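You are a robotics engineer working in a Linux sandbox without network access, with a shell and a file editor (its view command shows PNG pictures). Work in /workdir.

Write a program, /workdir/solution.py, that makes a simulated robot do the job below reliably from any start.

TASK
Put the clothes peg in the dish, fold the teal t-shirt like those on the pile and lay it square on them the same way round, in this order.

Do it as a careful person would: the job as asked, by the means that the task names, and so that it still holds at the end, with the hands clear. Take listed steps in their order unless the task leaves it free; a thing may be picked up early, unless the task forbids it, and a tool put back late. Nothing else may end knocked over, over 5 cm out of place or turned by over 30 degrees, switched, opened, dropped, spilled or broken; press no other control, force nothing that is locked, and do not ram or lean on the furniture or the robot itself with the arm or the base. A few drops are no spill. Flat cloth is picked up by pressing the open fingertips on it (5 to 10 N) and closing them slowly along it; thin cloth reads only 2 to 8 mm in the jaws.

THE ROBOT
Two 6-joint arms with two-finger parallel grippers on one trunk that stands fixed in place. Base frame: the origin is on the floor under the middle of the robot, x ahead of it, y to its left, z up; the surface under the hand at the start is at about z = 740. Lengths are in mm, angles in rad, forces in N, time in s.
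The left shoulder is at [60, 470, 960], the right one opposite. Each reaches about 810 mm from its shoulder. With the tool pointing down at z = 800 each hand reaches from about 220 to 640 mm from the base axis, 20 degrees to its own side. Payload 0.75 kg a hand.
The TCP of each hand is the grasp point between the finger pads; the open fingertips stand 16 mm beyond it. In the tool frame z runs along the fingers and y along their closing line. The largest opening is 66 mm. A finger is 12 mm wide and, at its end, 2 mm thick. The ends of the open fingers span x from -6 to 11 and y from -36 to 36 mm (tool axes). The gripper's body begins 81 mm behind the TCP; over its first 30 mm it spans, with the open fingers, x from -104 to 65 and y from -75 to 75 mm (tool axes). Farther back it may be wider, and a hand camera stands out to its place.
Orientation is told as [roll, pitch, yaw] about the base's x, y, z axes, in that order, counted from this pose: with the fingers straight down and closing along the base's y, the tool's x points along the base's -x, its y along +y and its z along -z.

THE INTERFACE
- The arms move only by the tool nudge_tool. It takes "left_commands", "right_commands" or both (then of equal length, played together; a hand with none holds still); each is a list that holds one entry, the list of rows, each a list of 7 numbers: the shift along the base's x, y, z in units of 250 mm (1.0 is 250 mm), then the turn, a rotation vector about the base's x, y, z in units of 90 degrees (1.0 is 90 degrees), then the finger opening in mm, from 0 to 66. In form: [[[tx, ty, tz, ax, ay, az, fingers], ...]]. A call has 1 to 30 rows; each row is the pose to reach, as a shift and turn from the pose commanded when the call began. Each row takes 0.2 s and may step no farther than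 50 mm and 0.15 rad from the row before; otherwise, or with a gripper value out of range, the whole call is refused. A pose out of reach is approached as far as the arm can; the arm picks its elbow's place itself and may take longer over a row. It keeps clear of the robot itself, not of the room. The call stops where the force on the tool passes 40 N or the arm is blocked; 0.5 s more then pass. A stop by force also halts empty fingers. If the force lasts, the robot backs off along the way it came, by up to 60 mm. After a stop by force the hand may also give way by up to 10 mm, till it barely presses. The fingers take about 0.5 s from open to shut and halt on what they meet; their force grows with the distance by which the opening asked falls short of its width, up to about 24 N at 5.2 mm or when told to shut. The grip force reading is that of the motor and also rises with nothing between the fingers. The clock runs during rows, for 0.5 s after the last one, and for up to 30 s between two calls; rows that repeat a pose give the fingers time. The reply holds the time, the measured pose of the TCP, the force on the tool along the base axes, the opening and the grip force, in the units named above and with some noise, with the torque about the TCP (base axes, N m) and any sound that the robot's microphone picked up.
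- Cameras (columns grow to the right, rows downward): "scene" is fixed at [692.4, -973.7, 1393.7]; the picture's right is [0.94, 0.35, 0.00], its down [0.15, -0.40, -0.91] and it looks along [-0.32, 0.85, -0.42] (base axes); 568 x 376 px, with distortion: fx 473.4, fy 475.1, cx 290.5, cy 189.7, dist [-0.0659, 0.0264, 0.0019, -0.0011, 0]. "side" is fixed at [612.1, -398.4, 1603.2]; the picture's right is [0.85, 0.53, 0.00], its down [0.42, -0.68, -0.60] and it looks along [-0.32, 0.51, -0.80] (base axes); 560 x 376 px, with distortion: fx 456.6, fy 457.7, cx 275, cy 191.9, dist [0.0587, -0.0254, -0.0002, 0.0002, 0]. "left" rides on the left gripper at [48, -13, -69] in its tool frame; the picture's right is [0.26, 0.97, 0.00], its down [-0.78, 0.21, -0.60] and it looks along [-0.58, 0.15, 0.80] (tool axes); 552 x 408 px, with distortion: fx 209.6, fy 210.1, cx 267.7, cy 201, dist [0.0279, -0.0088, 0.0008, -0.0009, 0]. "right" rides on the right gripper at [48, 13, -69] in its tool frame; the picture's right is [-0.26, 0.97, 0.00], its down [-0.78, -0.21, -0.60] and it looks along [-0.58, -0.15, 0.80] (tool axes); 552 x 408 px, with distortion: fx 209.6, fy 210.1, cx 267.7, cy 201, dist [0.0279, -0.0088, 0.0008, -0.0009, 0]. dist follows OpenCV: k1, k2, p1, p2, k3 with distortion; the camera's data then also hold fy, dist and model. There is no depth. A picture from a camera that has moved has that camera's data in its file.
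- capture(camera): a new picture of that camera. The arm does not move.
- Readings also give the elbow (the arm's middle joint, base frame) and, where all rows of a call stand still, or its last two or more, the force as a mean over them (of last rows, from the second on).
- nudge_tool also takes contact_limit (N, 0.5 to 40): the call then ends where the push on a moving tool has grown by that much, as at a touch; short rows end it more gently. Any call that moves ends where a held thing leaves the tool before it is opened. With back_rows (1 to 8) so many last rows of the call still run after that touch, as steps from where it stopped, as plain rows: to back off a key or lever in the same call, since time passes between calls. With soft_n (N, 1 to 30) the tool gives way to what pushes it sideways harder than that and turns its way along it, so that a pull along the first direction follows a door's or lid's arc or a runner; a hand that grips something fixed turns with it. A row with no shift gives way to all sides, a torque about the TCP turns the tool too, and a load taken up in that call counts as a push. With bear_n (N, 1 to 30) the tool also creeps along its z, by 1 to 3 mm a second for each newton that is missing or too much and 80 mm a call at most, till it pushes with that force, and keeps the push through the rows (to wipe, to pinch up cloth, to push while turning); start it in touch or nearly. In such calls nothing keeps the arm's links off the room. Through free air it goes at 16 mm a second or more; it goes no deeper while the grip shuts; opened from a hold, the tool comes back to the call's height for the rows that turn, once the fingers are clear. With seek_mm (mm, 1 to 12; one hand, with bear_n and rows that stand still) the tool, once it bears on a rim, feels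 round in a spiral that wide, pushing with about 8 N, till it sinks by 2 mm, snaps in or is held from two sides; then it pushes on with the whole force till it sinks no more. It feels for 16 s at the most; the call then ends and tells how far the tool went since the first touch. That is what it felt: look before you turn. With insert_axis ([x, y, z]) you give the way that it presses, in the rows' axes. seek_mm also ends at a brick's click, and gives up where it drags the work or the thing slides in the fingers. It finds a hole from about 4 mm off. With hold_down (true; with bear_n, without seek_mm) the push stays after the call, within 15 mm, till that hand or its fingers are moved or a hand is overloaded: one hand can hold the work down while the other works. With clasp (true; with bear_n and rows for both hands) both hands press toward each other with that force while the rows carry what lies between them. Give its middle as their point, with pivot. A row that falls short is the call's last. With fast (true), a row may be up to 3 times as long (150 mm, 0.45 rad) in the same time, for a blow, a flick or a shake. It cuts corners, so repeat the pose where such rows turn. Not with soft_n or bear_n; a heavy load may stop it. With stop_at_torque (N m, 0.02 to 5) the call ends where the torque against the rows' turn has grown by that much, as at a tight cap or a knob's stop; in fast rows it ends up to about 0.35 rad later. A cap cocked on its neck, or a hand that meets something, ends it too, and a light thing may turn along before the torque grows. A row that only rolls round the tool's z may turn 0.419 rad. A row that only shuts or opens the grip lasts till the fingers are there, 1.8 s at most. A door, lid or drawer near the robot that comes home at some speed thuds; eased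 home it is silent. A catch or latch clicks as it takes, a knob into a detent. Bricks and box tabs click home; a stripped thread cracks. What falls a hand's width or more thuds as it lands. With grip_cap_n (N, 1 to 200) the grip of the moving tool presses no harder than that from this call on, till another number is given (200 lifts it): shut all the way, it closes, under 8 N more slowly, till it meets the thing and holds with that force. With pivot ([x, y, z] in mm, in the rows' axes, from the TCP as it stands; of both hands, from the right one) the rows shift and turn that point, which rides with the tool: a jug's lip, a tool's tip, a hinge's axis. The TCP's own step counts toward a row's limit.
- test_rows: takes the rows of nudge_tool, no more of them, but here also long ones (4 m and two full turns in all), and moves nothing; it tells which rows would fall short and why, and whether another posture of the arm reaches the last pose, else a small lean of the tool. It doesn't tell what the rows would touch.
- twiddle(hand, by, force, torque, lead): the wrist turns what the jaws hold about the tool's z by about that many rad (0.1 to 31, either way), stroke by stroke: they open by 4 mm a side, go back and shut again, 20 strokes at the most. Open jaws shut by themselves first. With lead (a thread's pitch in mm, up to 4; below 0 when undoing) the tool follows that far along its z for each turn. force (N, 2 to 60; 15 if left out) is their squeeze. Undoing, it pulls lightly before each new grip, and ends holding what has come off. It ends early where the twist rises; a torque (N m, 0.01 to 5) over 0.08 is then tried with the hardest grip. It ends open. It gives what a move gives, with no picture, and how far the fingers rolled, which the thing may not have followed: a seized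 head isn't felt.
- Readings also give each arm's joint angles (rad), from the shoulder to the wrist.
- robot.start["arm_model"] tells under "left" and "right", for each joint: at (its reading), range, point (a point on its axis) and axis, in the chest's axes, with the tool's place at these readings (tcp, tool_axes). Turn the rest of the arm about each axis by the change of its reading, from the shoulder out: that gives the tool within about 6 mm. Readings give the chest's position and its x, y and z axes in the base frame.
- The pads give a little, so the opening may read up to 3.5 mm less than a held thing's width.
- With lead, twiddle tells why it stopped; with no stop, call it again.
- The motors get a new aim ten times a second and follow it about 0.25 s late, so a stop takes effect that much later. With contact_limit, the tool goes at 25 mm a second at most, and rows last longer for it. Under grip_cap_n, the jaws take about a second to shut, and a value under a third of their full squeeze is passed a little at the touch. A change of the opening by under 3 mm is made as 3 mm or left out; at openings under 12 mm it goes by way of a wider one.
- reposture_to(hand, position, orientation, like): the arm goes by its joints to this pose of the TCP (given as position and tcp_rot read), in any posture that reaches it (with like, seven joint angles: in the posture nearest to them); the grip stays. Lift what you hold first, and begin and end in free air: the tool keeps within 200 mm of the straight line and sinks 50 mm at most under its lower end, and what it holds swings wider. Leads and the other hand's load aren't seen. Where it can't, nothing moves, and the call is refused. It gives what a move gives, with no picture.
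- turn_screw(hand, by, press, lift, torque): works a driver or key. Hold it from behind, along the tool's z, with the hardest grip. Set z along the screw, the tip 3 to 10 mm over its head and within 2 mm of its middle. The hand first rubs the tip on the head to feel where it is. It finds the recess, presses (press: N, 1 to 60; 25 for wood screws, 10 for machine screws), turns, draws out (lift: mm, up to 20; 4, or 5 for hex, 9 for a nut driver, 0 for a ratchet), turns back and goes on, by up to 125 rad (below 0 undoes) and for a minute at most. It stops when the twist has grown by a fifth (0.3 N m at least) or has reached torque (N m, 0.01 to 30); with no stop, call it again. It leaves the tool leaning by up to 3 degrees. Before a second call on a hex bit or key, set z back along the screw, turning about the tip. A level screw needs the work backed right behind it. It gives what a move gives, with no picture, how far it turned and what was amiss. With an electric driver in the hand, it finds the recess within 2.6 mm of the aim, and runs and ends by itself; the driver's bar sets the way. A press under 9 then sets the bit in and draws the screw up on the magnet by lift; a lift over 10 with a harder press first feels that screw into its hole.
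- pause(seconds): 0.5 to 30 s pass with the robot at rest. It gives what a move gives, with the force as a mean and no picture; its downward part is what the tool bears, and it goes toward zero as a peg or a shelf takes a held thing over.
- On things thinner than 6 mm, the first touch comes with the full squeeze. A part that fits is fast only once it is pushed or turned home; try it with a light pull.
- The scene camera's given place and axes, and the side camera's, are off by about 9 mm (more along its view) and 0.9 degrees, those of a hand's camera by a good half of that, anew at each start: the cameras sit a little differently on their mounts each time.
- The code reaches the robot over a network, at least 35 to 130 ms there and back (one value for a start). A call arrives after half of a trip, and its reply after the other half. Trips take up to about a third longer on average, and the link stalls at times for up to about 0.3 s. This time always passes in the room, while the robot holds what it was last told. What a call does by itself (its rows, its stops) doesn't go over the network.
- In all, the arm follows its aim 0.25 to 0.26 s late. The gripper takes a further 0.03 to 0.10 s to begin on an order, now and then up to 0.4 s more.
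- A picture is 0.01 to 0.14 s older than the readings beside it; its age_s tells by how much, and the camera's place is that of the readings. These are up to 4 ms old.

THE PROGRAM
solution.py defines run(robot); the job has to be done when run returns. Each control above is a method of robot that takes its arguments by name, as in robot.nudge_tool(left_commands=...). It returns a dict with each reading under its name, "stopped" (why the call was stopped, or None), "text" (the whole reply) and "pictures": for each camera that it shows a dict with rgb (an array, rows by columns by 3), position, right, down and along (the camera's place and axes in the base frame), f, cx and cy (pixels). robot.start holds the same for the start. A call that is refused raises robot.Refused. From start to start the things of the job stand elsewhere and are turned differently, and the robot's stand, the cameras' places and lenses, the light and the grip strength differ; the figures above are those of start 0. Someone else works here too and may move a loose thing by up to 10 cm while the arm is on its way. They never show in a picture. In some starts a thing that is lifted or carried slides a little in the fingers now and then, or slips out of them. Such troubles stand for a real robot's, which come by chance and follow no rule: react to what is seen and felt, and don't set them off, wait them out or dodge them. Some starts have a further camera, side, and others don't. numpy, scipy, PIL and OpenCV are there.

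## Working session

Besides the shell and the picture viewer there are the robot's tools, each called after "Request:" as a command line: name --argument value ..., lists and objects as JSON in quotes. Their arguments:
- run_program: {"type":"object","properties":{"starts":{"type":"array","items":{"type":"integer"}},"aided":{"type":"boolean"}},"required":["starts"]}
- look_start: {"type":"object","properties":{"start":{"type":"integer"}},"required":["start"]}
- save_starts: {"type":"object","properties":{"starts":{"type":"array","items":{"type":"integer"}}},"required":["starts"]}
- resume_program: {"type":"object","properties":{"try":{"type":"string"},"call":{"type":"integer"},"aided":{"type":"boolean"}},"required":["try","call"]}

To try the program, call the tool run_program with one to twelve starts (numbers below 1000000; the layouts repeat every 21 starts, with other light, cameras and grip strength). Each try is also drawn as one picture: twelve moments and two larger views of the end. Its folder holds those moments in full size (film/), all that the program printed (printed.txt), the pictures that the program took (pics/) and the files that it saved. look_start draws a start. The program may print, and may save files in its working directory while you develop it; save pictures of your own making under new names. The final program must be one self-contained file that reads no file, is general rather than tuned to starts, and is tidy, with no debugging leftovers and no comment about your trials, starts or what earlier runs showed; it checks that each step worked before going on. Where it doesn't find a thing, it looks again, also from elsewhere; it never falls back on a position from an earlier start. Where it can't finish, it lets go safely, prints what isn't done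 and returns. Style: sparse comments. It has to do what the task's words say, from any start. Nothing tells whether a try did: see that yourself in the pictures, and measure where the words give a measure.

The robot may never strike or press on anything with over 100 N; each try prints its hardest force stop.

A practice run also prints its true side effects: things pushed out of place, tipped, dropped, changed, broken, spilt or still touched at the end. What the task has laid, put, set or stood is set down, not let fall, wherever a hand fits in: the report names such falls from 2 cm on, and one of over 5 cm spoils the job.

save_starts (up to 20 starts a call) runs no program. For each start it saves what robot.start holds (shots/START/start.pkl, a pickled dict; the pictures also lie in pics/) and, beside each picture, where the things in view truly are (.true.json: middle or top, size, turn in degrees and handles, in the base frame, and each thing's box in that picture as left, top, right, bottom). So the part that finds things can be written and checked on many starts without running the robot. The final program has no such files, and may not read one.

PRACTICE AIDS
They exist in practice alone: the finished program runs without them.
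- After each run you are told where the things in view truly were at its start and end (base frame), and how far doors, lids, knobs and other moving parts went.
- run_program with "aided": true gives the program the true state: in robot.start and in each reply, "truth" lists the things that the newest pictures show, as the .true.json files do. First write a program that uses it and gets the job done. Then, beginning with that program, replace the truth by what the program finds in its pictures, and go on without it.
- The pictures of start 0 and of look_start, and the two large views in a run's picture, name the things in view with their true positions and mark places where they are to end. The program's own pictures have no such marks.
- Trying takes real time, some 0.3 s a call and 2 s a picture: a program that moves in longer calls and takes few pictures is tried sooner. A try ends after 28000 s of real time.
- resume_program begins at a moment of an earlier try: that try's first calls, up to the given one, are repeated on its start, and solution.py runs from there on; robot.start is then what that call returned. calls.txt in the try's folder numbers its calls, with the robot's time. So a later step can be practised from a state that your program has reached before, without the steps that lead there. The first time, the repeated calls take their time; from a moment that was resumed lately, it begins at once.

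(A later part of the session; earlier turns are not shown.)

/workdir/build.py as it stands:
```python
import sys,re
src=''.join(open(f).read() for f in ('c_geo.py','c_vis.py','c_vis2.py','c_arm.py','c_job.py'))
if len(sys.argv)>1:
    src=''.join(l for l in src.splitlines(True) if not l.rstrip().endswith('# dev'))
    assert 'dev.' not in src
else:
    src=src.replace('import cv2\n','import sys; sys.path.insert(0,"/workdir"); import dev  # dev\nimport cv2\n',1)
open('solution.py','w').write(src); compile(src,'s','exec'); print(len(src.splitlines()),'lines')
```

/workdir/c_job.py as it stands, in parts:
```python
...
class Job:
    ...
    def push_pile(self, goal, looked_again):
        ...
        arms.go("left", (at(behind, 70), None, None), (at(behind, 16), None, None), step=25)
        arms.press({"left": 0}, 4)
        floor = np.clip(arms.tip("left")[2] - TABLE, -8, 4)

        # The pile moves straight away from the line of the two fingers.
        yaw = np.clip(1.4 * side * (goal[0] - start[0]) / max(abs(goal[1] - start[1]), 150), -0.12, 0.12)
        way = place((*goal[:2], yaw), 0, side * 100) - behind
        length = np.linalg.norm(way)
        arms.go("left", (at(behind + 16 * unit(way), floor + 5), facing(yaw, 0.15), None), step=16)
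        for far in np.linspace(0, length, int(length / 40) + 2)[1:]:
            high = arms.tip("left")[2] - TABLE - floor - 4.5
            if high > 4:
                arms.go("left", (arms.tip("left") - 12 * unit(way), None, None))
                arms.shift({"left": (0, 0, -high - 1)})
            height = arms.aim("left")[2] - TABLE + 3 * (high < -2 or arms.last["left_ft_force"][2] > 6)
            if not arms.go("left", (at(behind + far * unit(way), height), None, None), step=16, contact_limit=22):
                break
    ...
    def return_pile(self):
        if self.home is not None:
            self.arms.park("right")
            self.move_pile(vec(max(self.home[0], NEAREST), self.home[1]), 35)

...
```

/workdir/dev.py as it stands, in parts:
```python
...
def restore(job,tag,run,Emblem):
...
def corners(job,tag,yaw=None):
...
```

View /workdir/v/m.png

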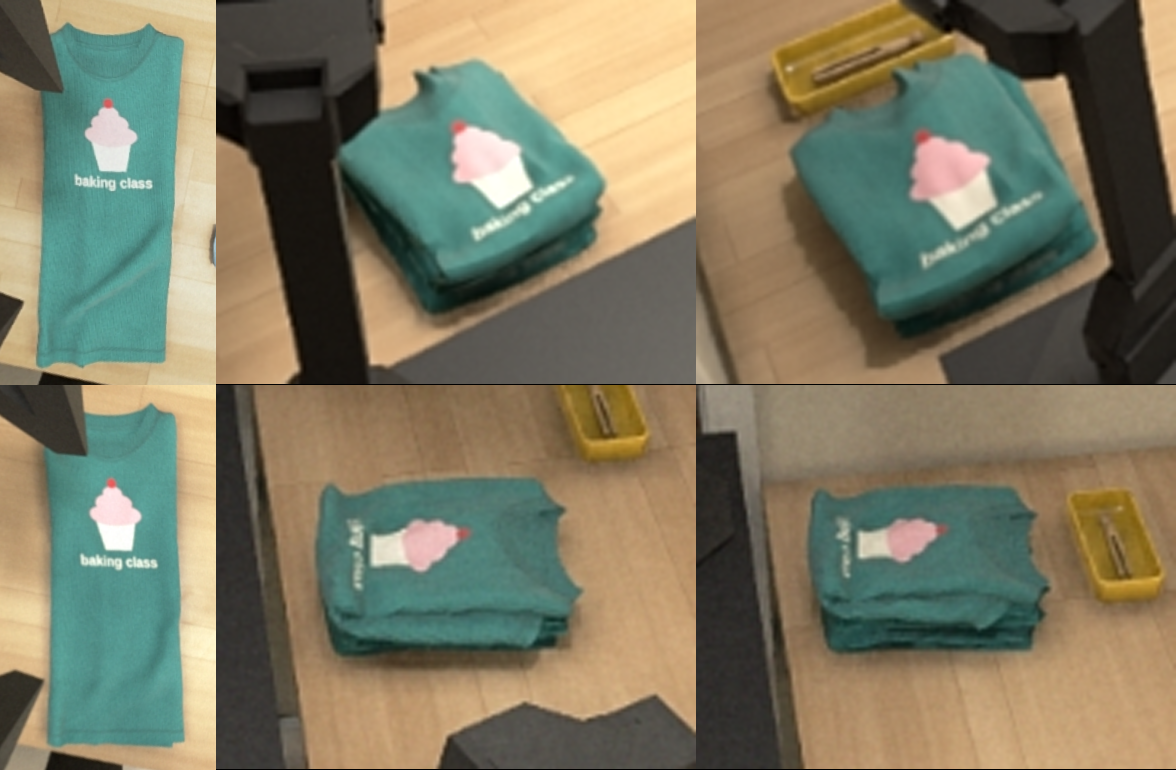

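```bash
cd /workdir && grep "SAVED laid" runs/029_*/notes.txt | cut -c10- | tr '\n' ' '; sed -i 's/facing(yaw, 0.15), None), step=16)/facing(yaw, 0.15 if side > 0 else 0.4), None), step=16)/' c_job.py && python3 build.py && cp solution.py base.py && cat > exp12.py <<'E'

def run(robot):
    job = Job(robot); dev.restore(job, 'laid', '029', Emblem)
    job.arms.last = robot.pause(seconds=0.5)
    job.return_pile(); dev.corners(job, 'end')
E
cat base.py exp12.py > solution.py
```

```text
start127/notes.txt:    SAVED laid after call 97 start163/notes.txt:    SAVED laid after call 99 start170/notes.txt:    SAVED laid after call 117 start171/notes.txt:    SAVED laid after call 135 start172/notes.txt:    SAVED laid after call 116 start174/notes.txt:    SAVED laid after call 115 start175/notes.txt:    SAVED laid after call 97 start177/notes.txt:    SAVED laid after call 120 1277 lines
```

```bash
cd /workdir && ls && wc -l c_*.py && cat exp12.py && cat build.py
```

```text
__pycache__
base.py
build.py
c_arm.py
c_arm_v18.bak
c_arm_v21.bak
c_geo.py
c_job.py
c_job_v16.bak
c_job_v18.bak
c_job_v21.bak
c_job_v26.bak
c_vis.py
c_vis2.py
c_vis2_v26.bak
crop.py
dev.py
exp10.py
exp11.py
exp12.py
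exp7.py
exp8.py
exp9.py
geo.py
gt.py
lib.py
look1.py
look2.py
look3.py
look4.py
look5.py
map.npy
mk.py
mont.py
pegs.pkl
pegs2.pkl
per.py
pg.py
pg10.py
pg11.py
pg12.py
pg13.py
pg14.py
pg15.py
pg2.py
pg3.py
pg4.py
pg5.py
pg6.py
pg7.py
pg8.py
pg9.py
pgs.sh
pics
psh.sh
rp.py
runs
shots
solution.py
st1.py
st2.py
st3.py
st4.py
st5.py
st6.py
st7.py
st8.py
st9.py
start0
sum.sh
t1.py
t10.py
t11.py
t2.py
t3.py
t4.py
t5.py
t6.py
t7.py
t8.py
t9.py
tv.py
v
vis.py
x1.py
  275 c_arm.py
   67 c_geo.py
  554 c_job.py
  259 c_vis.py
  121 c_vis2.py
 1276 total

def run(robot):
    job = Job(robot); dev.restore(job, 'laid', '029', Emblem)
    job.arms.last = robot.pause(seconds=0.5)
    job.return_pile(); dev.corners(job, 'end')
import sys,re
src=''.join(open(f).read() for f in ('c_geo.py','c_vis.py','c_vis2.py','c_arm.py','c_job.py'))
if len(sys.argv)>1:
    src=''.join(l for l in src.splitlines(True) if not l.rstrip().endswith('# dev'))
    assert 'dev.' not in src
else:
    src=src.replace('import cv2\n','import sys; sys.path.insert(0,"/workdir"); import dev  # dev\nimport cv2\n',1)
open('solution.py','w').write(src); compile(src,'s','exec'); print(len(src.splitlines()),'lines')
```

```bash
cd /workdir && cat c_job.py
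```

```text
# --------------------------------------------------------------------- job

SHOULDER_AT = vec(612, 178, 0.3)
STRIP_AT = vec(438, 28, 0.2)
FOLD = 208.0
SLANT = 2.5
HALF = 88.0
PUFF = 14.0
NEAREST = 332.0
YAWS = np.arange(-0.5, 0.51, 0.1)


def fixed_pictures(robot):
    pics = []
    for camera in ("scene", "side"):
        if camera == "scene" or "side" in robot.start["pictures"]:
            pics.append(Picture(robot.capture(camera=camera)["pictures"][camera]))
            dev.N[0] += 1  # dev
    return pics


def across(hand, pose, lean):
    """Tool axes for a hand that reaches in from its own side of a thing."""
    return tool(pose[2] - SIDE[hand] * PI / 2, lean)


class Job:
    def __init__(self, robot):
        self.robot, self.arms = robot, Arms(robot)
        self.peg = self.dish = self.shirt = self.strip = self.pile = None
        self.room = self.grip = self.emblem = self.pile_emblem = self.home = self.bare = None
        self.stacked = False

    def survey(self):
        arms = self.arms
        pics = [arms.picture(p, name) if name in HANDS else Picture(p)
                for name, p in self.robot.start["pictures"].items()]
        self.peg = find_peg(next(p for p in pics if p.hand == "right"), vec(380, -150), 260)
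        for spot in (vec(380, 420), vec(450, 120), vec(560, 420), None):
            self.shirt = search(pics, "teal", SHIRT, 2, YAWS)
            self.pile = None if self.shirt is None else search(pics, "teal", PILE, 25, YAWS, [(self.shirt, SHIRT)])
            self.dish = search(pics, "dish", DISH, 20, np.arange(0, PI, 0.2))
            dev.note("survey", self.shirt, self.pile, self.dish, self.peg)  # dev
            if self.pile is not None and self.dish is not None:
                return
            if spot is not None:
                arms.park("right")
                pics.append(arms.overview("left", at(spot, 0), 0, 0, 380))
        raise Trouble("the shirt, the pile or the dish is not to be seen")

    # ---- the peg

    def locate_peg(self, near):
        """Looks near a point first, then all over the table."""
        spots = [vec(330, -170), vec(480, -220), vec(340, 100), vec(560, 80), vec(360, 330), vec(560, 400)]
        for spot in ([] if near is None else [near]) + spots:
            hand = "left" if spot[1] > -40 else "right"
            self.arms.park(other(hand))
            pic = self.arms.overview(hand, at(spot, 0), 0, 0, 350)
            peg = find_peg(pic, spot, 260)
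            if peg is not None:
                return peg

    def sight_peg(self, hand, peg, trust):
        """Looks closely where the peg should be; gives its pose, or None, and whether it lies down in the dish."""
        arms, R, found = self.arms, self.peg_grip(hand, peg), None
        arms.park(other(hand))
        arms.rise(hand, 90)
        ahead = heading(yaw_of(R))
        for back, height in ((30, 95), (75, 120), (-10, 140)):
            # A leaning camera sees less of the near end, so it stands farther back.
            arms.go(hand, (at(peg, height) - (back + 70 * max(R[:, 2] @ ahead, 0)) * ahead, R, OPEN))
            pic = arms.look(hand)
            seen = find_peg(pic, peg, 130, trust)
            dev.note("peg", hand, peg, seen, pic.score, getattr(pic, "odds", None), dev.true_peg())  # dev
            if seen is not None:
                self.room = room_beside(pic, seen)
                if not self.near_dish(seen):
                    return seen, False
                if not pic.sample(pic.free & ~pic.dish, patch(seen, vec(-56, 0, 56), vec(0), 12)).any():
                    return seen, True
                found = seen
        return found, False

    def near_dish(self, peg):
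        return (np.abs(local(self.dish, peg)) < (70, 35)).all()

    def peg_grip(self, hand, peg):
        ahead = 0.0 if hand == "right" else bearing(hand, at(peg, 0))
        return level_grip(hand, peg, ahead + wrap(peg[2] - ahead, PI))

    def awkwardness(self, hand, peg):
        try:
            return abs(heading(peg[2]) @ self.peg_grip(hand, peg)[:, 1])
        except Trouble:
            return np.inf

    def pick_peg(self, hand, peg):
        """Gives the height at which the fingertips met the table under it, or None."""
        arms, R = self.arms, self.peg_grip(hand, peg)
        width = np.clip(2 * self.room - 28, 32, 52)
        arms.go(hand, (at(peg, 75), R, width), (at(peg, 55), R, width), step=25)
        arms.press({hand: 0}, 5, contact_limit=16)
        floor = arms.tip(hand)[2] - TABLE
        arms.shift({hand: (0, 0, 5)})
        arms.go(hand, *[(None, None, g) for g in (*np.arange(width - 8, 4, -8), 4, 4)])
        self.grip = local((*arms.tip(hand)[:2], yaw_of(R)), peg)[0], PI * (np.cos(peg[2] - yaw_of(R)) < 0)
        if arms.gap(hand) > 8 and arms.shift({hand: (0, 0, 45)}) and arms.gap(hand) > 8:
            return np.clip(floor, -8, 4)
        arms.shift({hand: (0, 0, 0)}, width)

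    def under_hand(self, hand):
        """The pose of the peg as the hand took it."""
        (ahead, flip), yaw = self.grip, yaw_of(self.arms.axes(hand))
        return vec(*(self.arms.tip(hand) + ahead * heading(yaw))[:2], yaw + flip)

    def set_peg(self, hand, height):
        arms = self.arms
        arms.press({hand: height}, 5, contact_limit=16)
        arms.go(hand, (None, None, 20), (None, None, 27), (None, None, 27))
        # The arm draws back a little as it starts to rise.
        out = arms.aim(hand) + 6 * heading(bearing(hand, arms.aim(hand)))
        arms.go(hand, (at(out, 22), None, None), (at(out, 90), None, None), step=30)

    def relay_peg(self, floor):
        """The right hand cannot reach the dish, so it sets the peg down for the left one."""
        spot = place(self.shirt, 70, -232)
        spot[0] = max(spot[0], 285)
        yaw, now = bearing("left", spot), yaw_of(self.arms.axes("right"))
        if self.arms.go("right", (at(spot, 35), tool(now + wrap(yaw - now, PI)), None), step=30):
            self.set_peg("right", floor)

    def see_dish(self):
        """Finds the dish from beside it, where the held peg does not hide it."""
        for height in (150, 150, 260, 150, 260, 150):
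            dish = vec(*self.dish[:2], wrap(self.dish[2] + PI / 2, PI) - PI / 2)
            if not self.arms.go("left", (place(dish, 0, 85, height), tool(dish[2]), None), step=35):
                return None
            pics = [self.arms.look("left")]
            rough = search(pics, "dish", DISH, 20, np.arange(-PI, 0, 0.1))
            seen = None if rough is None else fit(pics[0], "dish", DISH, [5, 30], rough, 15)
            dev.note("dish", dish, rough, seen)  # dev
            if rough is None:
                rough = search(pics + fixed_pictures(self.robot), "dish", DISH, 20, np.arange(-PI, 0, 0.1))
            self.dish = next(d for d in (seen, rough, dish) if d is not None)
            if seen is not None and height < 200 and np.linalg.norm(seen[:2] - dish[:2]) < 35:
                return seen
        raise Trouble("the dish is not to be seen")

    def deliver_peg(self, floor):
        arms, R = self.arms, self.arms.axes("left")
        way = at(self.dish, 0) - at(arms.tip("left"), 0)
        short = at(self.dish, 70) - unit(way) * min(np.linalg.norm(way), 170)
        if arms.go("left", (short, None, None), step=35) and self.see_dish() is not None:
            R = turn(0, 0, self.dish[2] - yaw_of(R)) @ R
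            spot = place(self.dish, -self.grip[0], 0)
            if arms.go("left", (at(spot, 100), R, None), (at(spot, 42), R, None), step=25):
                self.set_peg("left", floor + 5)

    def put_peg_in_dish(self):
        peg = self.locate_peg(None) if self.peg is None else self.peg
        for attempt in range(16):
            if peg is None:
                raise Trouble("the peg is nowhere to be seen")
            hand = "left" if self.awkwardness("left", peg) <= max(0.2, self.awkwardness("right", peg)) else "right"
            seen, home = self.sight_peg(hand, peg, 3 if attempt else 0)
            if home:
                return
            if seen is None:
                seen = self.locate_peg(peg)
                # Glare in the dish can hide a peg that was let go there and lies nowhere else.
                if seen is None and self.near_dish(peg):
                    return
                peg = seen
                continue
            stayed = np.linalg.norm(seen[:2] - peg[:2]) < 35 and abs(wrap(seen[2] - peg[2])) < 0.4
            peg = seen
            floor = self.pick_peg(hand, peg) if stayed and self.awkwardness(hand, peg) <= 1 else None
            if floor is not None:
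                (self.deliver_peg if hand == "left" else self.relay_peg)(floor)
                self.set_down()
                peg = self.under_hand(hand)
        raise Trouble("the peg would not go into the dish")

    # ---- the shirt

    def see(self, name, outline, heights, guess, beside, *view):
        """Looks down on the shirt or the pile, again if it isn't where it was; gives the picture and its pose."""
        self.arms.park("right")
        for attempt in range(4):
            pic = self.arms.overview("left", place(guess, *outline.mean(0), heights[-1]) + (15 * attempt, 0, 0), *view)
            pics = [pic] + (fixed_pictures(self.robot) if attempt else [])
            rough = search(pics, "teal", outline, np.mean(heights), YAWS, [beside] if beside else [])
            seen = None if rough is None else fit(pic, "teal", outline, heights, rough)
            dev.note(name, guess, rough, seen)  # dev
            if seen is not None and np.linalg.norm(seen[:2] - guess[:2]) < 45:
                return pic, seen
            guess = next(pose for pose in (seen, rough, guess) if pose is not None)
        raise Trouble(f"the {name} is not to be seen")

    def take_cloth(self, plans, height=3.0, thickness=2.6, width=48.0):
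        """Each plan looks and gives (point, axes), or None. A hand that holds too few layers tries again."""
        arms, held, grips = self.arms, {}, {}
        for attempt in range(4):
            grips = {h: grips.get(h) or plan(attempt) for h, plan in plans.items() if h not in held}
            if None in grips.values():
                if not held and attempt == 0:
                    return None
                continue
            touched = arms.pinch(grips, height, width)
            held.update({h: p for h, p in touched.items() if arms.gap(h) > (thickness if attempt < 2 else 1.5)})
            missed = [h for h in grips if h not in held]
            dev.note("pinched", held, missed, [arms.gap(h) for h in HANDS])  # dev
            if not missed:
                return held
            grips = {h: grips[h] for h in missed if arms.holds(h)}
            arms.move({h: [(at(p, height + 13), None, None)] for h, p in touched.items()}, 20)
            arms.smooth(missed, height, width)
        raise Trouble("the cloth could not be pinched up")

    def shirt_plan(self, hand, u, v):
        def plan(attempt):
            p = place(self.shirt, u, v)
            R = level_grip(hand, p, self.shirt[2])
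            for height in (105, 150):
                self.arms.rise(hand, 80)
                self.arms.go(hand, (at(p, height) - 15 * heading(self.shirt[2]), R, OPEN))
                seen = fit(self.arms.look(hand), "teal", SHIRT, [3], self.shirt, 25, (p, 90 + height))
                dev.note("shirt at", hand, p, seen if seen is None else (place(seen, u, v), seen[2]))  # dev
                if seen is not None:
                    return place(seen, u, v), level_grip(hand, place(seen, u, v), self.shirt[2])
            return (p, R) if attempt else None
        return plan

    def take_shirt(self):
        """Slides the shirt to where both hands reach its left side and holds it by shoulder and hem."""
        arms = self.arms
        for _ in range(3):
            pic, self.shirt = self.see("shirt", SHIRT, [3], self.shirt, (self.pile, PILE), PI / 2, -0.25, 380)
            self.emblem = Emblem(pic, self.shirt, (170, 370), 4)
            held = self.take_cloth({"left": self.shirt_plan("left", 400, HALF), "right": self.shirt_plan("right", 60, -120)})
            if held:
                break
        else:
            raise Trouble("the shirt's edges are not to be seen")
        swing = SHOULDER_AT[2] - self.shirt[2]
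        slide = at(SHOULDER_AT, 0) - held["left"]
        arms.move({h: [(at(held["left"] + f * slide + turn(0, 0, f * swing) @ (held[h] - held["left"]) * 0.98, 14),
                        turn(0, 0, f * swing) @ arms.axes(h), None) for f in (0, 0.5, 1)] for h in HANDS}, 30)
        arms.let_go(["right"])
        self.shirt = vec(*place(SHOULDER_AT, -400, -HALF)[:2], SHOULDER_AT[2])
        plans = {"right": self.shirt_plan("right", 32, HALF)}
        if not arms.holds("left"):
            arms.let_go(["left"])
            plans["left"] = self.shirt_plan("left", 400, HALF)
        if not self.take_cloth(plans):
            raise Trouble("the shirt's hem is not to be seen")

    def check_hold(self):
        if self.arms.last["stopped"] or not all(map(self.arms.holds, HANDS)):
            raise Trouble("the shirt slipped from the fingers or the arms were stopped")

    def lay_strip(self):
        """Hangs the shirt from its left fold line and lays it to and fro, so that both sides end underneath."""
        arms = self.arms
        span = np.clip(np.linalg.norm((arms.tip("left") - arms.tip("right"))[:2]), 355, 380)
        dev.note("span", span)  # dev

        def lay(*points, step):
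            arms.move({h: [(place(STRIP_AT, SIDE[h] * span / 2, v, z + 0.05 * min(z, 170) * (h == "left")),
                            tool(STRIP_AT[2]), None) for v, z in points] for h in HANDS}, step)
            self.check_hold()

        lay((70, 80), (70, 250), (72, 365), step=35)
        lay((72, 329), (-102, 173), step=25)
        lay((-68, 163), (8, 68), (67, 14), step=25)
        arms.let_go(HANDS)

    def see_strip(self):
        """Finds the strip by its print; tells whether it is about as wide as the pile wherever that shows."""
        self.arms.park("right")
        self.strip, widths = None, []
        for shift in (0, -50, 50):
            pic = self.arms.overview("left", place(STRIP_AT, 0, shift), PI / 2, -0.25, 410, 0.26)
            guess = vec(*place(STRIP_AT, -216, 0)[:2], STRIP_AT[2])
            seen = self.emblem.locate(pic, guess, at(STRIP_AT, 0), PUFF, 60 if shift else 30)
            dev.note("strip", guess, seen, pic.score)  # dev
            if seen is not None:
                edges = [[edge_of(pic, seen, u, side) for side in (1, -1)] for u in (40, 130, 216, 300, 380)]
                self.strip, widths = seen, [sum(pair) for pair in edges if None not in pair]
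                dev.note("edges", np.array(edges, float).T)  # dev
            if len(widths) > 1:
                break
        if self.strip is None:
            raise Trouble("the shirt's print is not to be seen")
        dev.snap(self.robot, "strip")  # dev
        return not widths or (np.median(widths) > 155 and max(widths) < 218)

    def fold_sides(self):
        def again(hand, u):
            p = place(self.strip, u, HALF - 8)
            return lambda attempt: (p, level_grip(hand, p, self.strip[2]))

        self.take_shirt()
        for attempt in range(3):
            if attempt:
                self.take_cloth({"left": again("left", 400), "right": again("right", 32)}, 7)
            self.lay_strip()
            if self.see_strip():
                return
        raise Trouble("the shirt's sides would not stay tucked under")

    # ---- the pile

    def see_pile(self):
        beside = None if self.stacked else (self.strip, STRIP)
        heights = [8, 54 if self.stacked else 30]
        pic, self.pile = self.see("pile", PILE, heights, self.pile, beside, 1.45, -0.25, 390, 0.27)
        return pic

    def push_pile(self, goal, looked_again):
        """Slides the pile sideways with both open fingers against its lowest shirt."""
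        arms, start = self.arms, self.pile
        side = np.sign(start[1] - goal[1])

        def facing(yaw, lean):
            return tool(yaw - side * PI / 2, lean)

        # On the left, the hand first leans in to keep clear of the wall.
        arms.rise("left", 150)
        arms.go("left", (place(start, 0, side * 30, 190), facing(start[2], -0.2 * side), OPEN),
                (place(start, 0, side * 95, 150), None, None), (place(start, 0, side * 112, 100), None, None))
        pic = arms.look("left")
        seen = None if self.stacked else self.pile_emblem.locate(pic, start, at(start, 0), PILE_HEIGHT, 25)
        start = start if seen is None else vec(*seen[:2], start[2])
        edge = edge_of(pic, start, 0, side, 6)
        dev.note("edge", self.pile, seen, edge)  # dev
        found = edge is not None and 60 < edge < 125 and (self.stacked or seen is not None)
        if not (found or looked_again):
            return
        if self.home is None:
            self.home = start
        behind = place(start, 0, side * (119 if edge is None else np.clip(edge, 75, 115) + 30))
        arms.go("left", (at(behind, 70), None, None), (at(behind, 16), None, None), step=25)
        arms.press({"left": 0}, 4)
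        floor = np.clip(arms.tip("left")[2] - TABLE, -8, 4)

        # The pile moves straight away from the line of the two fingers.
        yaw = np.clip(1.4 * side * (goal[0] - start[0]) / max(abs(goal[1] - start[1]), 150), -0.12, 0.12)
        way = place((*goal[:2], yaw), 0, side * 100) - behind
        length = np.linalg.norm(way)
        arms.go("left", (at(behind + 16 * unit(way), floor + 5), facing(yaw, 0.15 if side > 0 else 0.4), None), step=16)
        for far in np.linspace(0, length, int(length / 40) + 2)[1:]:
            high = arms.tip("left")[2] - TABLE - floor - 4.5
            if high > 4:
                arms.go("left", (arms.tip("left") - 12 * unit(way), None, None))
                arms.shift({"left": (0, 0, -high - 1)})
            height = arms.aim("left")[2] - TABLE + 3 * (high < -2 or arms.last["left_ft_force"][2] > 6)
            if not arms.go("left", (at(behind + far * unit(way), height), None, None), step=16, contact_limit=22):
                break
        tip = at(arms.tip("left"), 0)
        arms.go("left", (at(tip - 30 * unit(way), 25), None, None), (at(tip - 30 * unit(way), 150), None, None))
        self.pile = vec(*(tip + 100 * unit(way))[:2], yaw)
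        dev.corners(self, "pushed")  # dev

    def move_pile(self, goal, within):
        """Pushes the pile till it is seen at its goal; gives that picture."""
        for attempt in range(5):
            self.push_pile(goal, attempt > 0)
            pic = self.see_pile()
            if -35 < self.pile[1] - goal[1] < within and abs(self.pile[2]) < 0.3:
                return pic
        raise Trouble("the pile would not slide into place")

    def sight_landing(self):
        """The pile's pose as the two hands see it from where they are to let go, or None."""
        arms, seen = self.arms, []
        for hand in HANDS:
            arms.rise(hand, 150)
            arms.go(hand, (place(self.pile, -70, SIDE[hand] * 90, PILE_HEIGHT + 80), across(hand, self.pile, 0.4), OPEN))
            pic = arms.look(hand)
            seen.append(self.pile_emblem.locate(pic, self.pile, place(self.pile, -90, SIDE[hand] * 70), PILE_HEIGHT, 25))
            dev.note("landing", hand, self.pile, seen[-1], pic.score)  # dev
            arms.go(hand, (place(self.strip, FOLD, SIDE[hand] * 180, 150), across(hand, self.strip, 0.4), OPEN))
        seen = [pose for pose in seen if pose is not None]
        return np.mean(seen, 0) if seen else None

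    def bring_pile(self):
        """The right hand cannot reach the pile, so the left one slides it up to the strip."""
        pic = self.see_pile()
        self.pile_emblem = Emblem(pic, self.pile, (-104, 60), PILE_HEIGHT)
        x = max(self.pile[0], NEAREST)
        y = next(y for y in range(150, 900, 2) if local(self.strip, (x + 100, y - 94))[1] > 116)
        for _ in range(3):
            pic = self.move_pile(vec(x, y), 20)
            self.bare = self.pile, extent(pic, self.pile, 30)
            dev.note("bare", self.bare)  # dev
            landing = self.sight_landing()
            if landing is not None:
                return landing
            self.see_pile()
        raise Trouble("the pile's print is not to be seen")

    def take_middle(self):
        """Pinches both edges of the strip's middle; gives the points and how far each lies off the fold line."""
        arms, views = self.arms, {}

        def middle_plan(hand):
            def plan(attempt):
                side, R = SIDE[hand], across(hand, self.strip, 0.4)
                for v, height in ((95, 68), (115, 120)):
                    arms.rise(hand, 80)
                    arms.go(hand, (place(self.strip, FOLD, side * v, height), R, OPEN))
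                    pic = arms.look(hand)
                    views[hand] = seen = self.emblem.locate(pic, self.strip, place(self.strip, FOLD, side * 70), PUFF)
                    edge = None if seen is None else edge_of(pic, seen, FOLD, side)
                    dev.note("middle", hand, seen, pic.score, edge)  # dev
                    if edge is not None:
                        return place(seen, FOLD - side * SLANT, side * (edge - 26 - 3 * attempt)), R
            return plan

        for _ in range(3):
            held = self.take_cloth({h: middle_plan(h) for h in HANDS}, 7, 4.25, 60)
            if held:
                return held, {h: local(views[h], held[h])[0] - FOLD + SIDE[h] * SLANT for h in HANDS}
            self.see_strip()
        raise Trouble("the strip's edges are not to be seen")

    def draw_over_pile(self, landing, held, along):
        """Lifts the strip by its middle and draws both halves over the pile's far edge."""
        arms, half = self.arms, np.linalg.norm(held["left"] - held["right"]) / 2
        dev.note("off", along, half)  # dev
        self.fold = held, along, half, landing  # dev
        dev.save(self, "pinched")  # dev

        # The hanging halves swing left, so the way over the pile is turned a little to the right.
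        track = landing - (0, 0, 0.02)

        # Hands that lean inward keep the tucked sides from springing open.
        def lean(h, ease=0.0):
            return 1.1 - 0.1 * SIDE[h] - 0.6 * ease

        def over(h, u, z, ease=0.0):
            return place(track, u + along[h], SIDE[h] * half, z), across(h, track, lean(h, ease)), None

        arms.move({h: [(at(held[h], 90), None, None), (at(held[h], 180), across(h, self.strip, lean(h)), None),
                       (at(held[h], 260), None, None), (at((held[h] + over(h, 175, 0)[0]) / 2, 260), None, None),
                       over(h, 175, 255)] for h in HANDS}, 40)
        self.check_hold()
        way = [(160, 240), (145, 221), (110, 202), (65, 177), (20, 148), (-24, 118, 0.25), (-61, 91, 0.6),
               (-93, 66, 1), (-96, 60, 1)]
        arms.follow({h: [over(h, *w) for w in way] for h in HANDS})
        self.check_hold()
        arms.let_go(HANDS)
        self.stacked = True
        arms.move({h: [(place(track, 0, SIDE[h] * 200, 200), None, OPEN)] for h in HANDS})

    def inspect(self):
        """How far the collar lies left of the pile's middle, and the overhang: [[near, right], [far, left]]."""
        pose, bare = self.bare
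        self.pile = pose
        pic = self.see_pile()
        top = self.emblem.locate(pic, vec(*place(pose, -330, 0)[:2], pose[2]), at(pose, 0), 62, 25)
        dev.note("packet", pose, None if top is None else (local(pose, place(top, 330, 0)), top[2] - pose[2]), pic.score, extent(pic, pose, 45) - bare, self.pile)  # dev
        if top is None:
            raise Trouble("the shirt does not lie collar up on the pile")
        return local(pose, place(top, 415, 0))[1], (extent(pic, pose, 45) - bare) * [[-1], [1]]

    def stroke(self, way):
        """Presses on the collar half and turns it about the fold; the fingertips go that far to the left."""
        arms, pose = self.arms, self.bare[0]

        def spot(v, height):
            turned = (*place(pose, -100, 0)[:2], pose[2] + v / 150)
            return place(turned, 150, np.sign(way) * 35, height), tool(turned[2] + PI / 2), OPEN

        v = -way / 2
        arms.go("left", spot(v, 130), spot(v, 80))
        arms.press({"left": 50}, 6)
        height, goal = arms.aim("left")[2] - TABLE, local(pose, arms.tip("left"))[1] + way
        for _ in range(3):
            v += goal - local(pose, arms.tip("left"))[1]
            if not arms.go("left", spot(v, height), step=6):
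                break
        arms.shift({"left": (0, 0, 70)})

    def pat(self, side):
        """Pushes in what overhangs the pile at one shoulder."""
        arms, pose = self.arms, self.bare[0]
        R = tool(pose[2] - side * PI / 2)
        arms.go("left", *[(place(pose, 50, side * v, z), R, OPEN) for v, z in ((145, 150), (150, 40))])
        arms.follow({"left": [(place(pose, 50, side * v, 30), None, None) for v in (140, 101)]}, 15)
        arms.go("left", *[(place(pose, 50, side * v, z), None, None) for v, z in ((125, 35), (130, 150))])

    def square_up(self):
        off, out = self.inspect()
        dev.corners(self, "laid")  # dev
        dev.save(self, "laid")  # dev
        for _ in range(3):
            if abs(off) > 10:
                self.stroke(np.clip(-1.2 * off, -28, 28))
                off, out = self.inspect()
                dev.corners(self, "patted")  # dev
        for side, row in ((-1, 0), (1, 1)):
            if out[row, 1] > 15:
                self.pat(side)
                off, out = self.inspect()
                dev.corners(self, "patted")  # dev
        if out.max() > 30 or abs(off) > 30:
            raise Trouble("the shirt does not lie square on the pile")

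    def fold_onto_pile(self):
        self.draw_over_pile(self.bring_pile(), *self.take_middle())
        self.square_up()

    def set_down(self):
        """Lowers and lets go whatever a step that failed has left in the hands."""
        arms, hands = self.arms, list(filter(self.arms.holds, HANDS))
        if hands:
            arms.move({h: [(at(arms.aim(h), 5), None, None)] for h in hands}, 20, contact_limit=18)
            arms.let_go(hands)

    def return_pile(self):
        if self.home is not None:
            self.arms.park("right")
            self.move_pile(vec(max(self.home[0], NEAREST), self.home[1]), 35)

    def clear_hands(self):
        for hand in HANDS:
            self.arms.park(hand)


def done(what, step):
    try:
        step()
    except Exception as trouble:
        import traceback; dev.note(traceback.format_exc())  # dev
        print(f"Not done: {what} ({trouble}).")
        return False
    return True


def run(robot):
    job = Job(robot)
    steps = [("finding the things", job.survey), ("putting the peg in the dish", job.put_peg_in_dish),
             ("folding the shirt", job.fold_sides), ("laying it on the pile", job.fold_onto_pile)]
    while steps and done(", ".join(what for what, _ in steps), steps[0][1]):
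        steps.pop(0)
    done("letting go", job.set_down)
    done("sliding the pile back", job.return_pile)
    done("clearing the hands", job.clear_hands)
    dev.corners(job, "end")  # dev
```

Request:
resume_program --try "runs/029_start163" --call 99 --aided true

```text
start 163: the program ran to its end; ended at 205 s after 17 calls; force stops 0; side effects: none; picture: runs/030_start163/film.png
truly, at the start (base frame, mm): clothes peg middle [314.0, -108.0, 748.0], turned 164.0 degrees; class dish top [545.0, 460.0, 745.0], turned -90.0 degrees; teal t-shirt middle [468.0, 90.0, 742.0], its own corners (two of the hem, then the upper outer ends) [[237.0, 256.0, 742.0], [237.0, -77.0, 742.0], [583.0, -163.0, 743.0], [583.0, 342.0, 743.0]], the middle of its top edge [671.0, 90.0, 742.0], 100% lying open; folded teal t-shirt middle [351.0, 454.0, 771.0], turned -91.0 degrees; folded teal t-shirt middle [349.0, 456.0, 750.0], turned -93.0 degrees; dish middle [545.0, 460.0, 755.0], turned -90.0 degrees
truly, at the end (base frame, mm): clothes peg middle [543.0, 459.0, 753.0], turned 90.0 degrees; class dish top [546.0, 460.0, 745.0], turned -90.0 degrees; teal t-shirt middle [336.0, 461.0, 796.0], its own corners (two of the hem, then the upper outer ends) [[424.0, 481.0, 797.0], [423.0, 422.0, 786.0], [403.0, 439.0, 796.0], [377.0, 402.0, 808.0]], the middle of its top edge [452.0, 462.0, 783.0], 27% lying open; flavour card middle [255.0, -410.0, 773.0], turned -90.0 degrees; napkin middle [440.0, -330.0, 755.0], its own corners [[436.0, -238.0, 741.0], [396.0, -324.0, 741.0], [434.0, -487.0, 741.0], [569.0, -301.0, 741.0]], 31% lying open; iced petit four middle [277.0, -530.0, 764.0], turned -96.0 degrees; folded teal t-shirt middle [350.0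, 449.0, 771.0], turned -91.0 degrees; folded teal t-shirt middle [349.0, 450.0, 750.0], turned -91.0 degrees; iced petit four middle [277.0, -607.0, 763.0], turned -92.0 degrees; dish middle [546.0, 460.0, 755.0], turned -90.0 degrees; sample plate middle [277.0, -645.0, 743.0], turned -90.0 degrees; door lever middle [39.0, 672.0, 1021.0], turned to -0.0 degrees (shut 0.0, open 40.0); iced petit four middle [277.0, -684.0, 763.0], turned -86.0 degrees
truly, parts that move: door lever turns from 0 (shut) to 40 (open) degrees: -0 at the start, -0 to -0 on the way, -0 at the end
```

Request:
resume_program --try "runs/029_start174" --call 115 --aided true

```text
start 174: the program ran to its end; ended at 236 s after 19 calls; force stops 0; side effects: none; picture: runs/031_start174/film.png
truly, at the start (base frame, mm): clothes peg middle [315.0, -189.0, 748.0], turned -23.0 degrees; class dish top [545.0, 460.0, 745.0], turned -90.0 degrees; teal t-shirt middle [468.0, 90.0, 742.0], its own corners (two of the hem, then the upper outer ends) [[237.0, 256.0, 742.0], [237.0, -77.0, 742.0], [583.0, -163.0, 743.0], [583.0, 342.0, 743.0]], the middle of its top edge [671.0, 90.0, 742.0], 100% lying open; folded teal t-shirt middle [360.0, 428.0, 771.0], turned -90.0 degrees; folded teal t-shirt middle [359.0, 430.0, 750.0], turned -93.0 degrees; napkin middle [440.0, -330.0, 755.0], its own corners [[436.0, -238.0, 741.0], [396.0, -324.0, 741.0], [434.0, -487.0, 741.0], [569.0, -301.0, 741.0]], 31% lying open; dish middle [545.0, 460.0, 755.0], turned -90.0 degrees; flavour card middle [255.0, -410.0, 773.0], turned -90.0 degrees
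truly, at the end (base frame, mm): clothes peg middle [548.0, 460.0, 753.0], turned -91.0 degrees; class dish top [546.0, 460.0, 745.0], turned -90.0 degrees; teal t-shirt middle [340.0, 425.0, 796.0], its own corners (two of the hem, then the upper outer ends) [[429.0, 443.0, 787.0], [424.0, 346.0, 786.0], [397.0, 422.0, 796.0], [383.0, 369.0, 802.0]], the middle of its top edge [456.0, 425.0, 783.0], 28% lying open; flavour card middle [255.0, -410.0, 773.0], turned -90.0 degrees; napkin middle [440.0, -330.0, 755.0], its own corners [[436.0, -238.0, 741.0], [396.0, -324.0, 741.0], [434.0, -487.0, 741.0], [569.0, -301.0, 741.0]], 31% lying open; iced petit four middle [277.0, -530.0, 764.0], turned -96.0 degrees; folded teal t-shirt middle [359.0, 432.0, 771.0], turned -91.0 degrees; folded teal t-shirt middle [359.0, 426.0, 750.0], turned -94.0 degrees; iced petit four middle [277.0, -607.0, 763.0], turned -92.0 degrees; dish middle [546.0, 460.0, 755.0], turned -90.0 degrees; door lever middle [39.0, 672.0, 1021.0], turned to -0.0 degrees (shut 0.0, open 40.0); sample plate middle [277.0, -645.0, 743.0], turned -90.0 degrees; iced petit four middle [277.0, -684.0, 763.0], turned -86.0 degrees
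truly, parts that move: door lever turns from 0 (shut) to 40 (open) degrees: -0 at the start, -0 to -0 on the way, -0 at the end
```

Request:
resume_program --try "runs/029_start177" --call 120 --aided true

```text
start 177: the program ran to its end; ended at 250 s after 17 calls; force stops 0; side effects: none; picture: runs/032_start177/film.png
truly, at the start (base frame, mm): clothes peg middle [328.0, -193.0, 748.0], turned 7.0 degrees; class dish top [545.0, 460.0, 745.0], turned -90.0 degrees; teal t-shirt middle [468.0, 90.0, 742.0], its own corners (two of the hem, then the upper outer ends) [[237.0, 257.0, 742.0], [237.0, -76.0, 742.0], [583.0, -162.0, 743.0], [583.0, 342.0, 743.0]], the middle of its top edge [671.0, 90.0, 742.0], 100% lying open; folded teal t-shirt middle [350.0, 447.0, 771.0], turned -88.0 degrees; folded teal t-shirt middle [348.0, 451.0, 750.0], turned -91.0 degrees; napkin middle [440.0, -330.0, 755.0], its own corners [[436.0, -238.0, 741.0], [396.0, -324.0, 741.0], [435.0, -487.0, 741.0], [569.0, -301.0, 741.0]], 31% lying open; dish middle [545.0, 460.0, 755.0], turned -90.0 degrees; flavour card middle [255.0, -410.0, 773.0], turned -90.0 degrees
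truly, at the end (base frame, mm): clothes peg middle [537.0, 458.0, 753.0], turned -91.0 degrees; class dish top [545.0, 460.0, 745.0], turned -89.0 degrees; teal t-shirt middle [330.0, 461.0, 795.0], its own corners (two of the hem, then the upper outer ends) [[418.0, 485.0, 791.0], [419.0, 426.0, 786.0], [392.0, 455.0, 787.0], [384.0, 405.0, 799.0]], the middle of its top edge [446.0, 467.0, 783.0], 27% lying open; flavour card middle [255.0, -410.0, 773.0], turned -90.0 degrees; napkin middle [440.0, -330.0, 755.0], its own corners [[436.0, -238.0, 741.0], [396.0, -324.0, 741.0], [435.0, -487.0, 741.0], [569.0, -301.0, 741.0]], 31% lying open; iced petit four middle [277.0, -530.0, 764.0], turned -96.0 degrees; folded teal t-shirt middle [348.0, 448.0, 771.0], turned -86.0 degrees; folded teal t-shirt middle [350.0, 451.0, 750.0], turned -86.0 degrees; iced petit four middle [277.0, -607.0, 763.0], turned -92.0 degrees; dish middle [545.0, 460.0, 755.0], turned -89.0 degrees; door lever middle [39.0, 672.0, 1021.0], turned to -0.0 degrees (shut 0.0, open 40.0); sample plate middle [277.0, -645.0, 743.0], turned -90.0 degrees; iced petit four middle [277.0, -684.0, 763.0], turned -86.0 degrees
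truly, parts that move: door lever turns from 0 (shut) to 40 (open) degrees: -0 at the start, -0 to -0 on the way, -0 at the end
```

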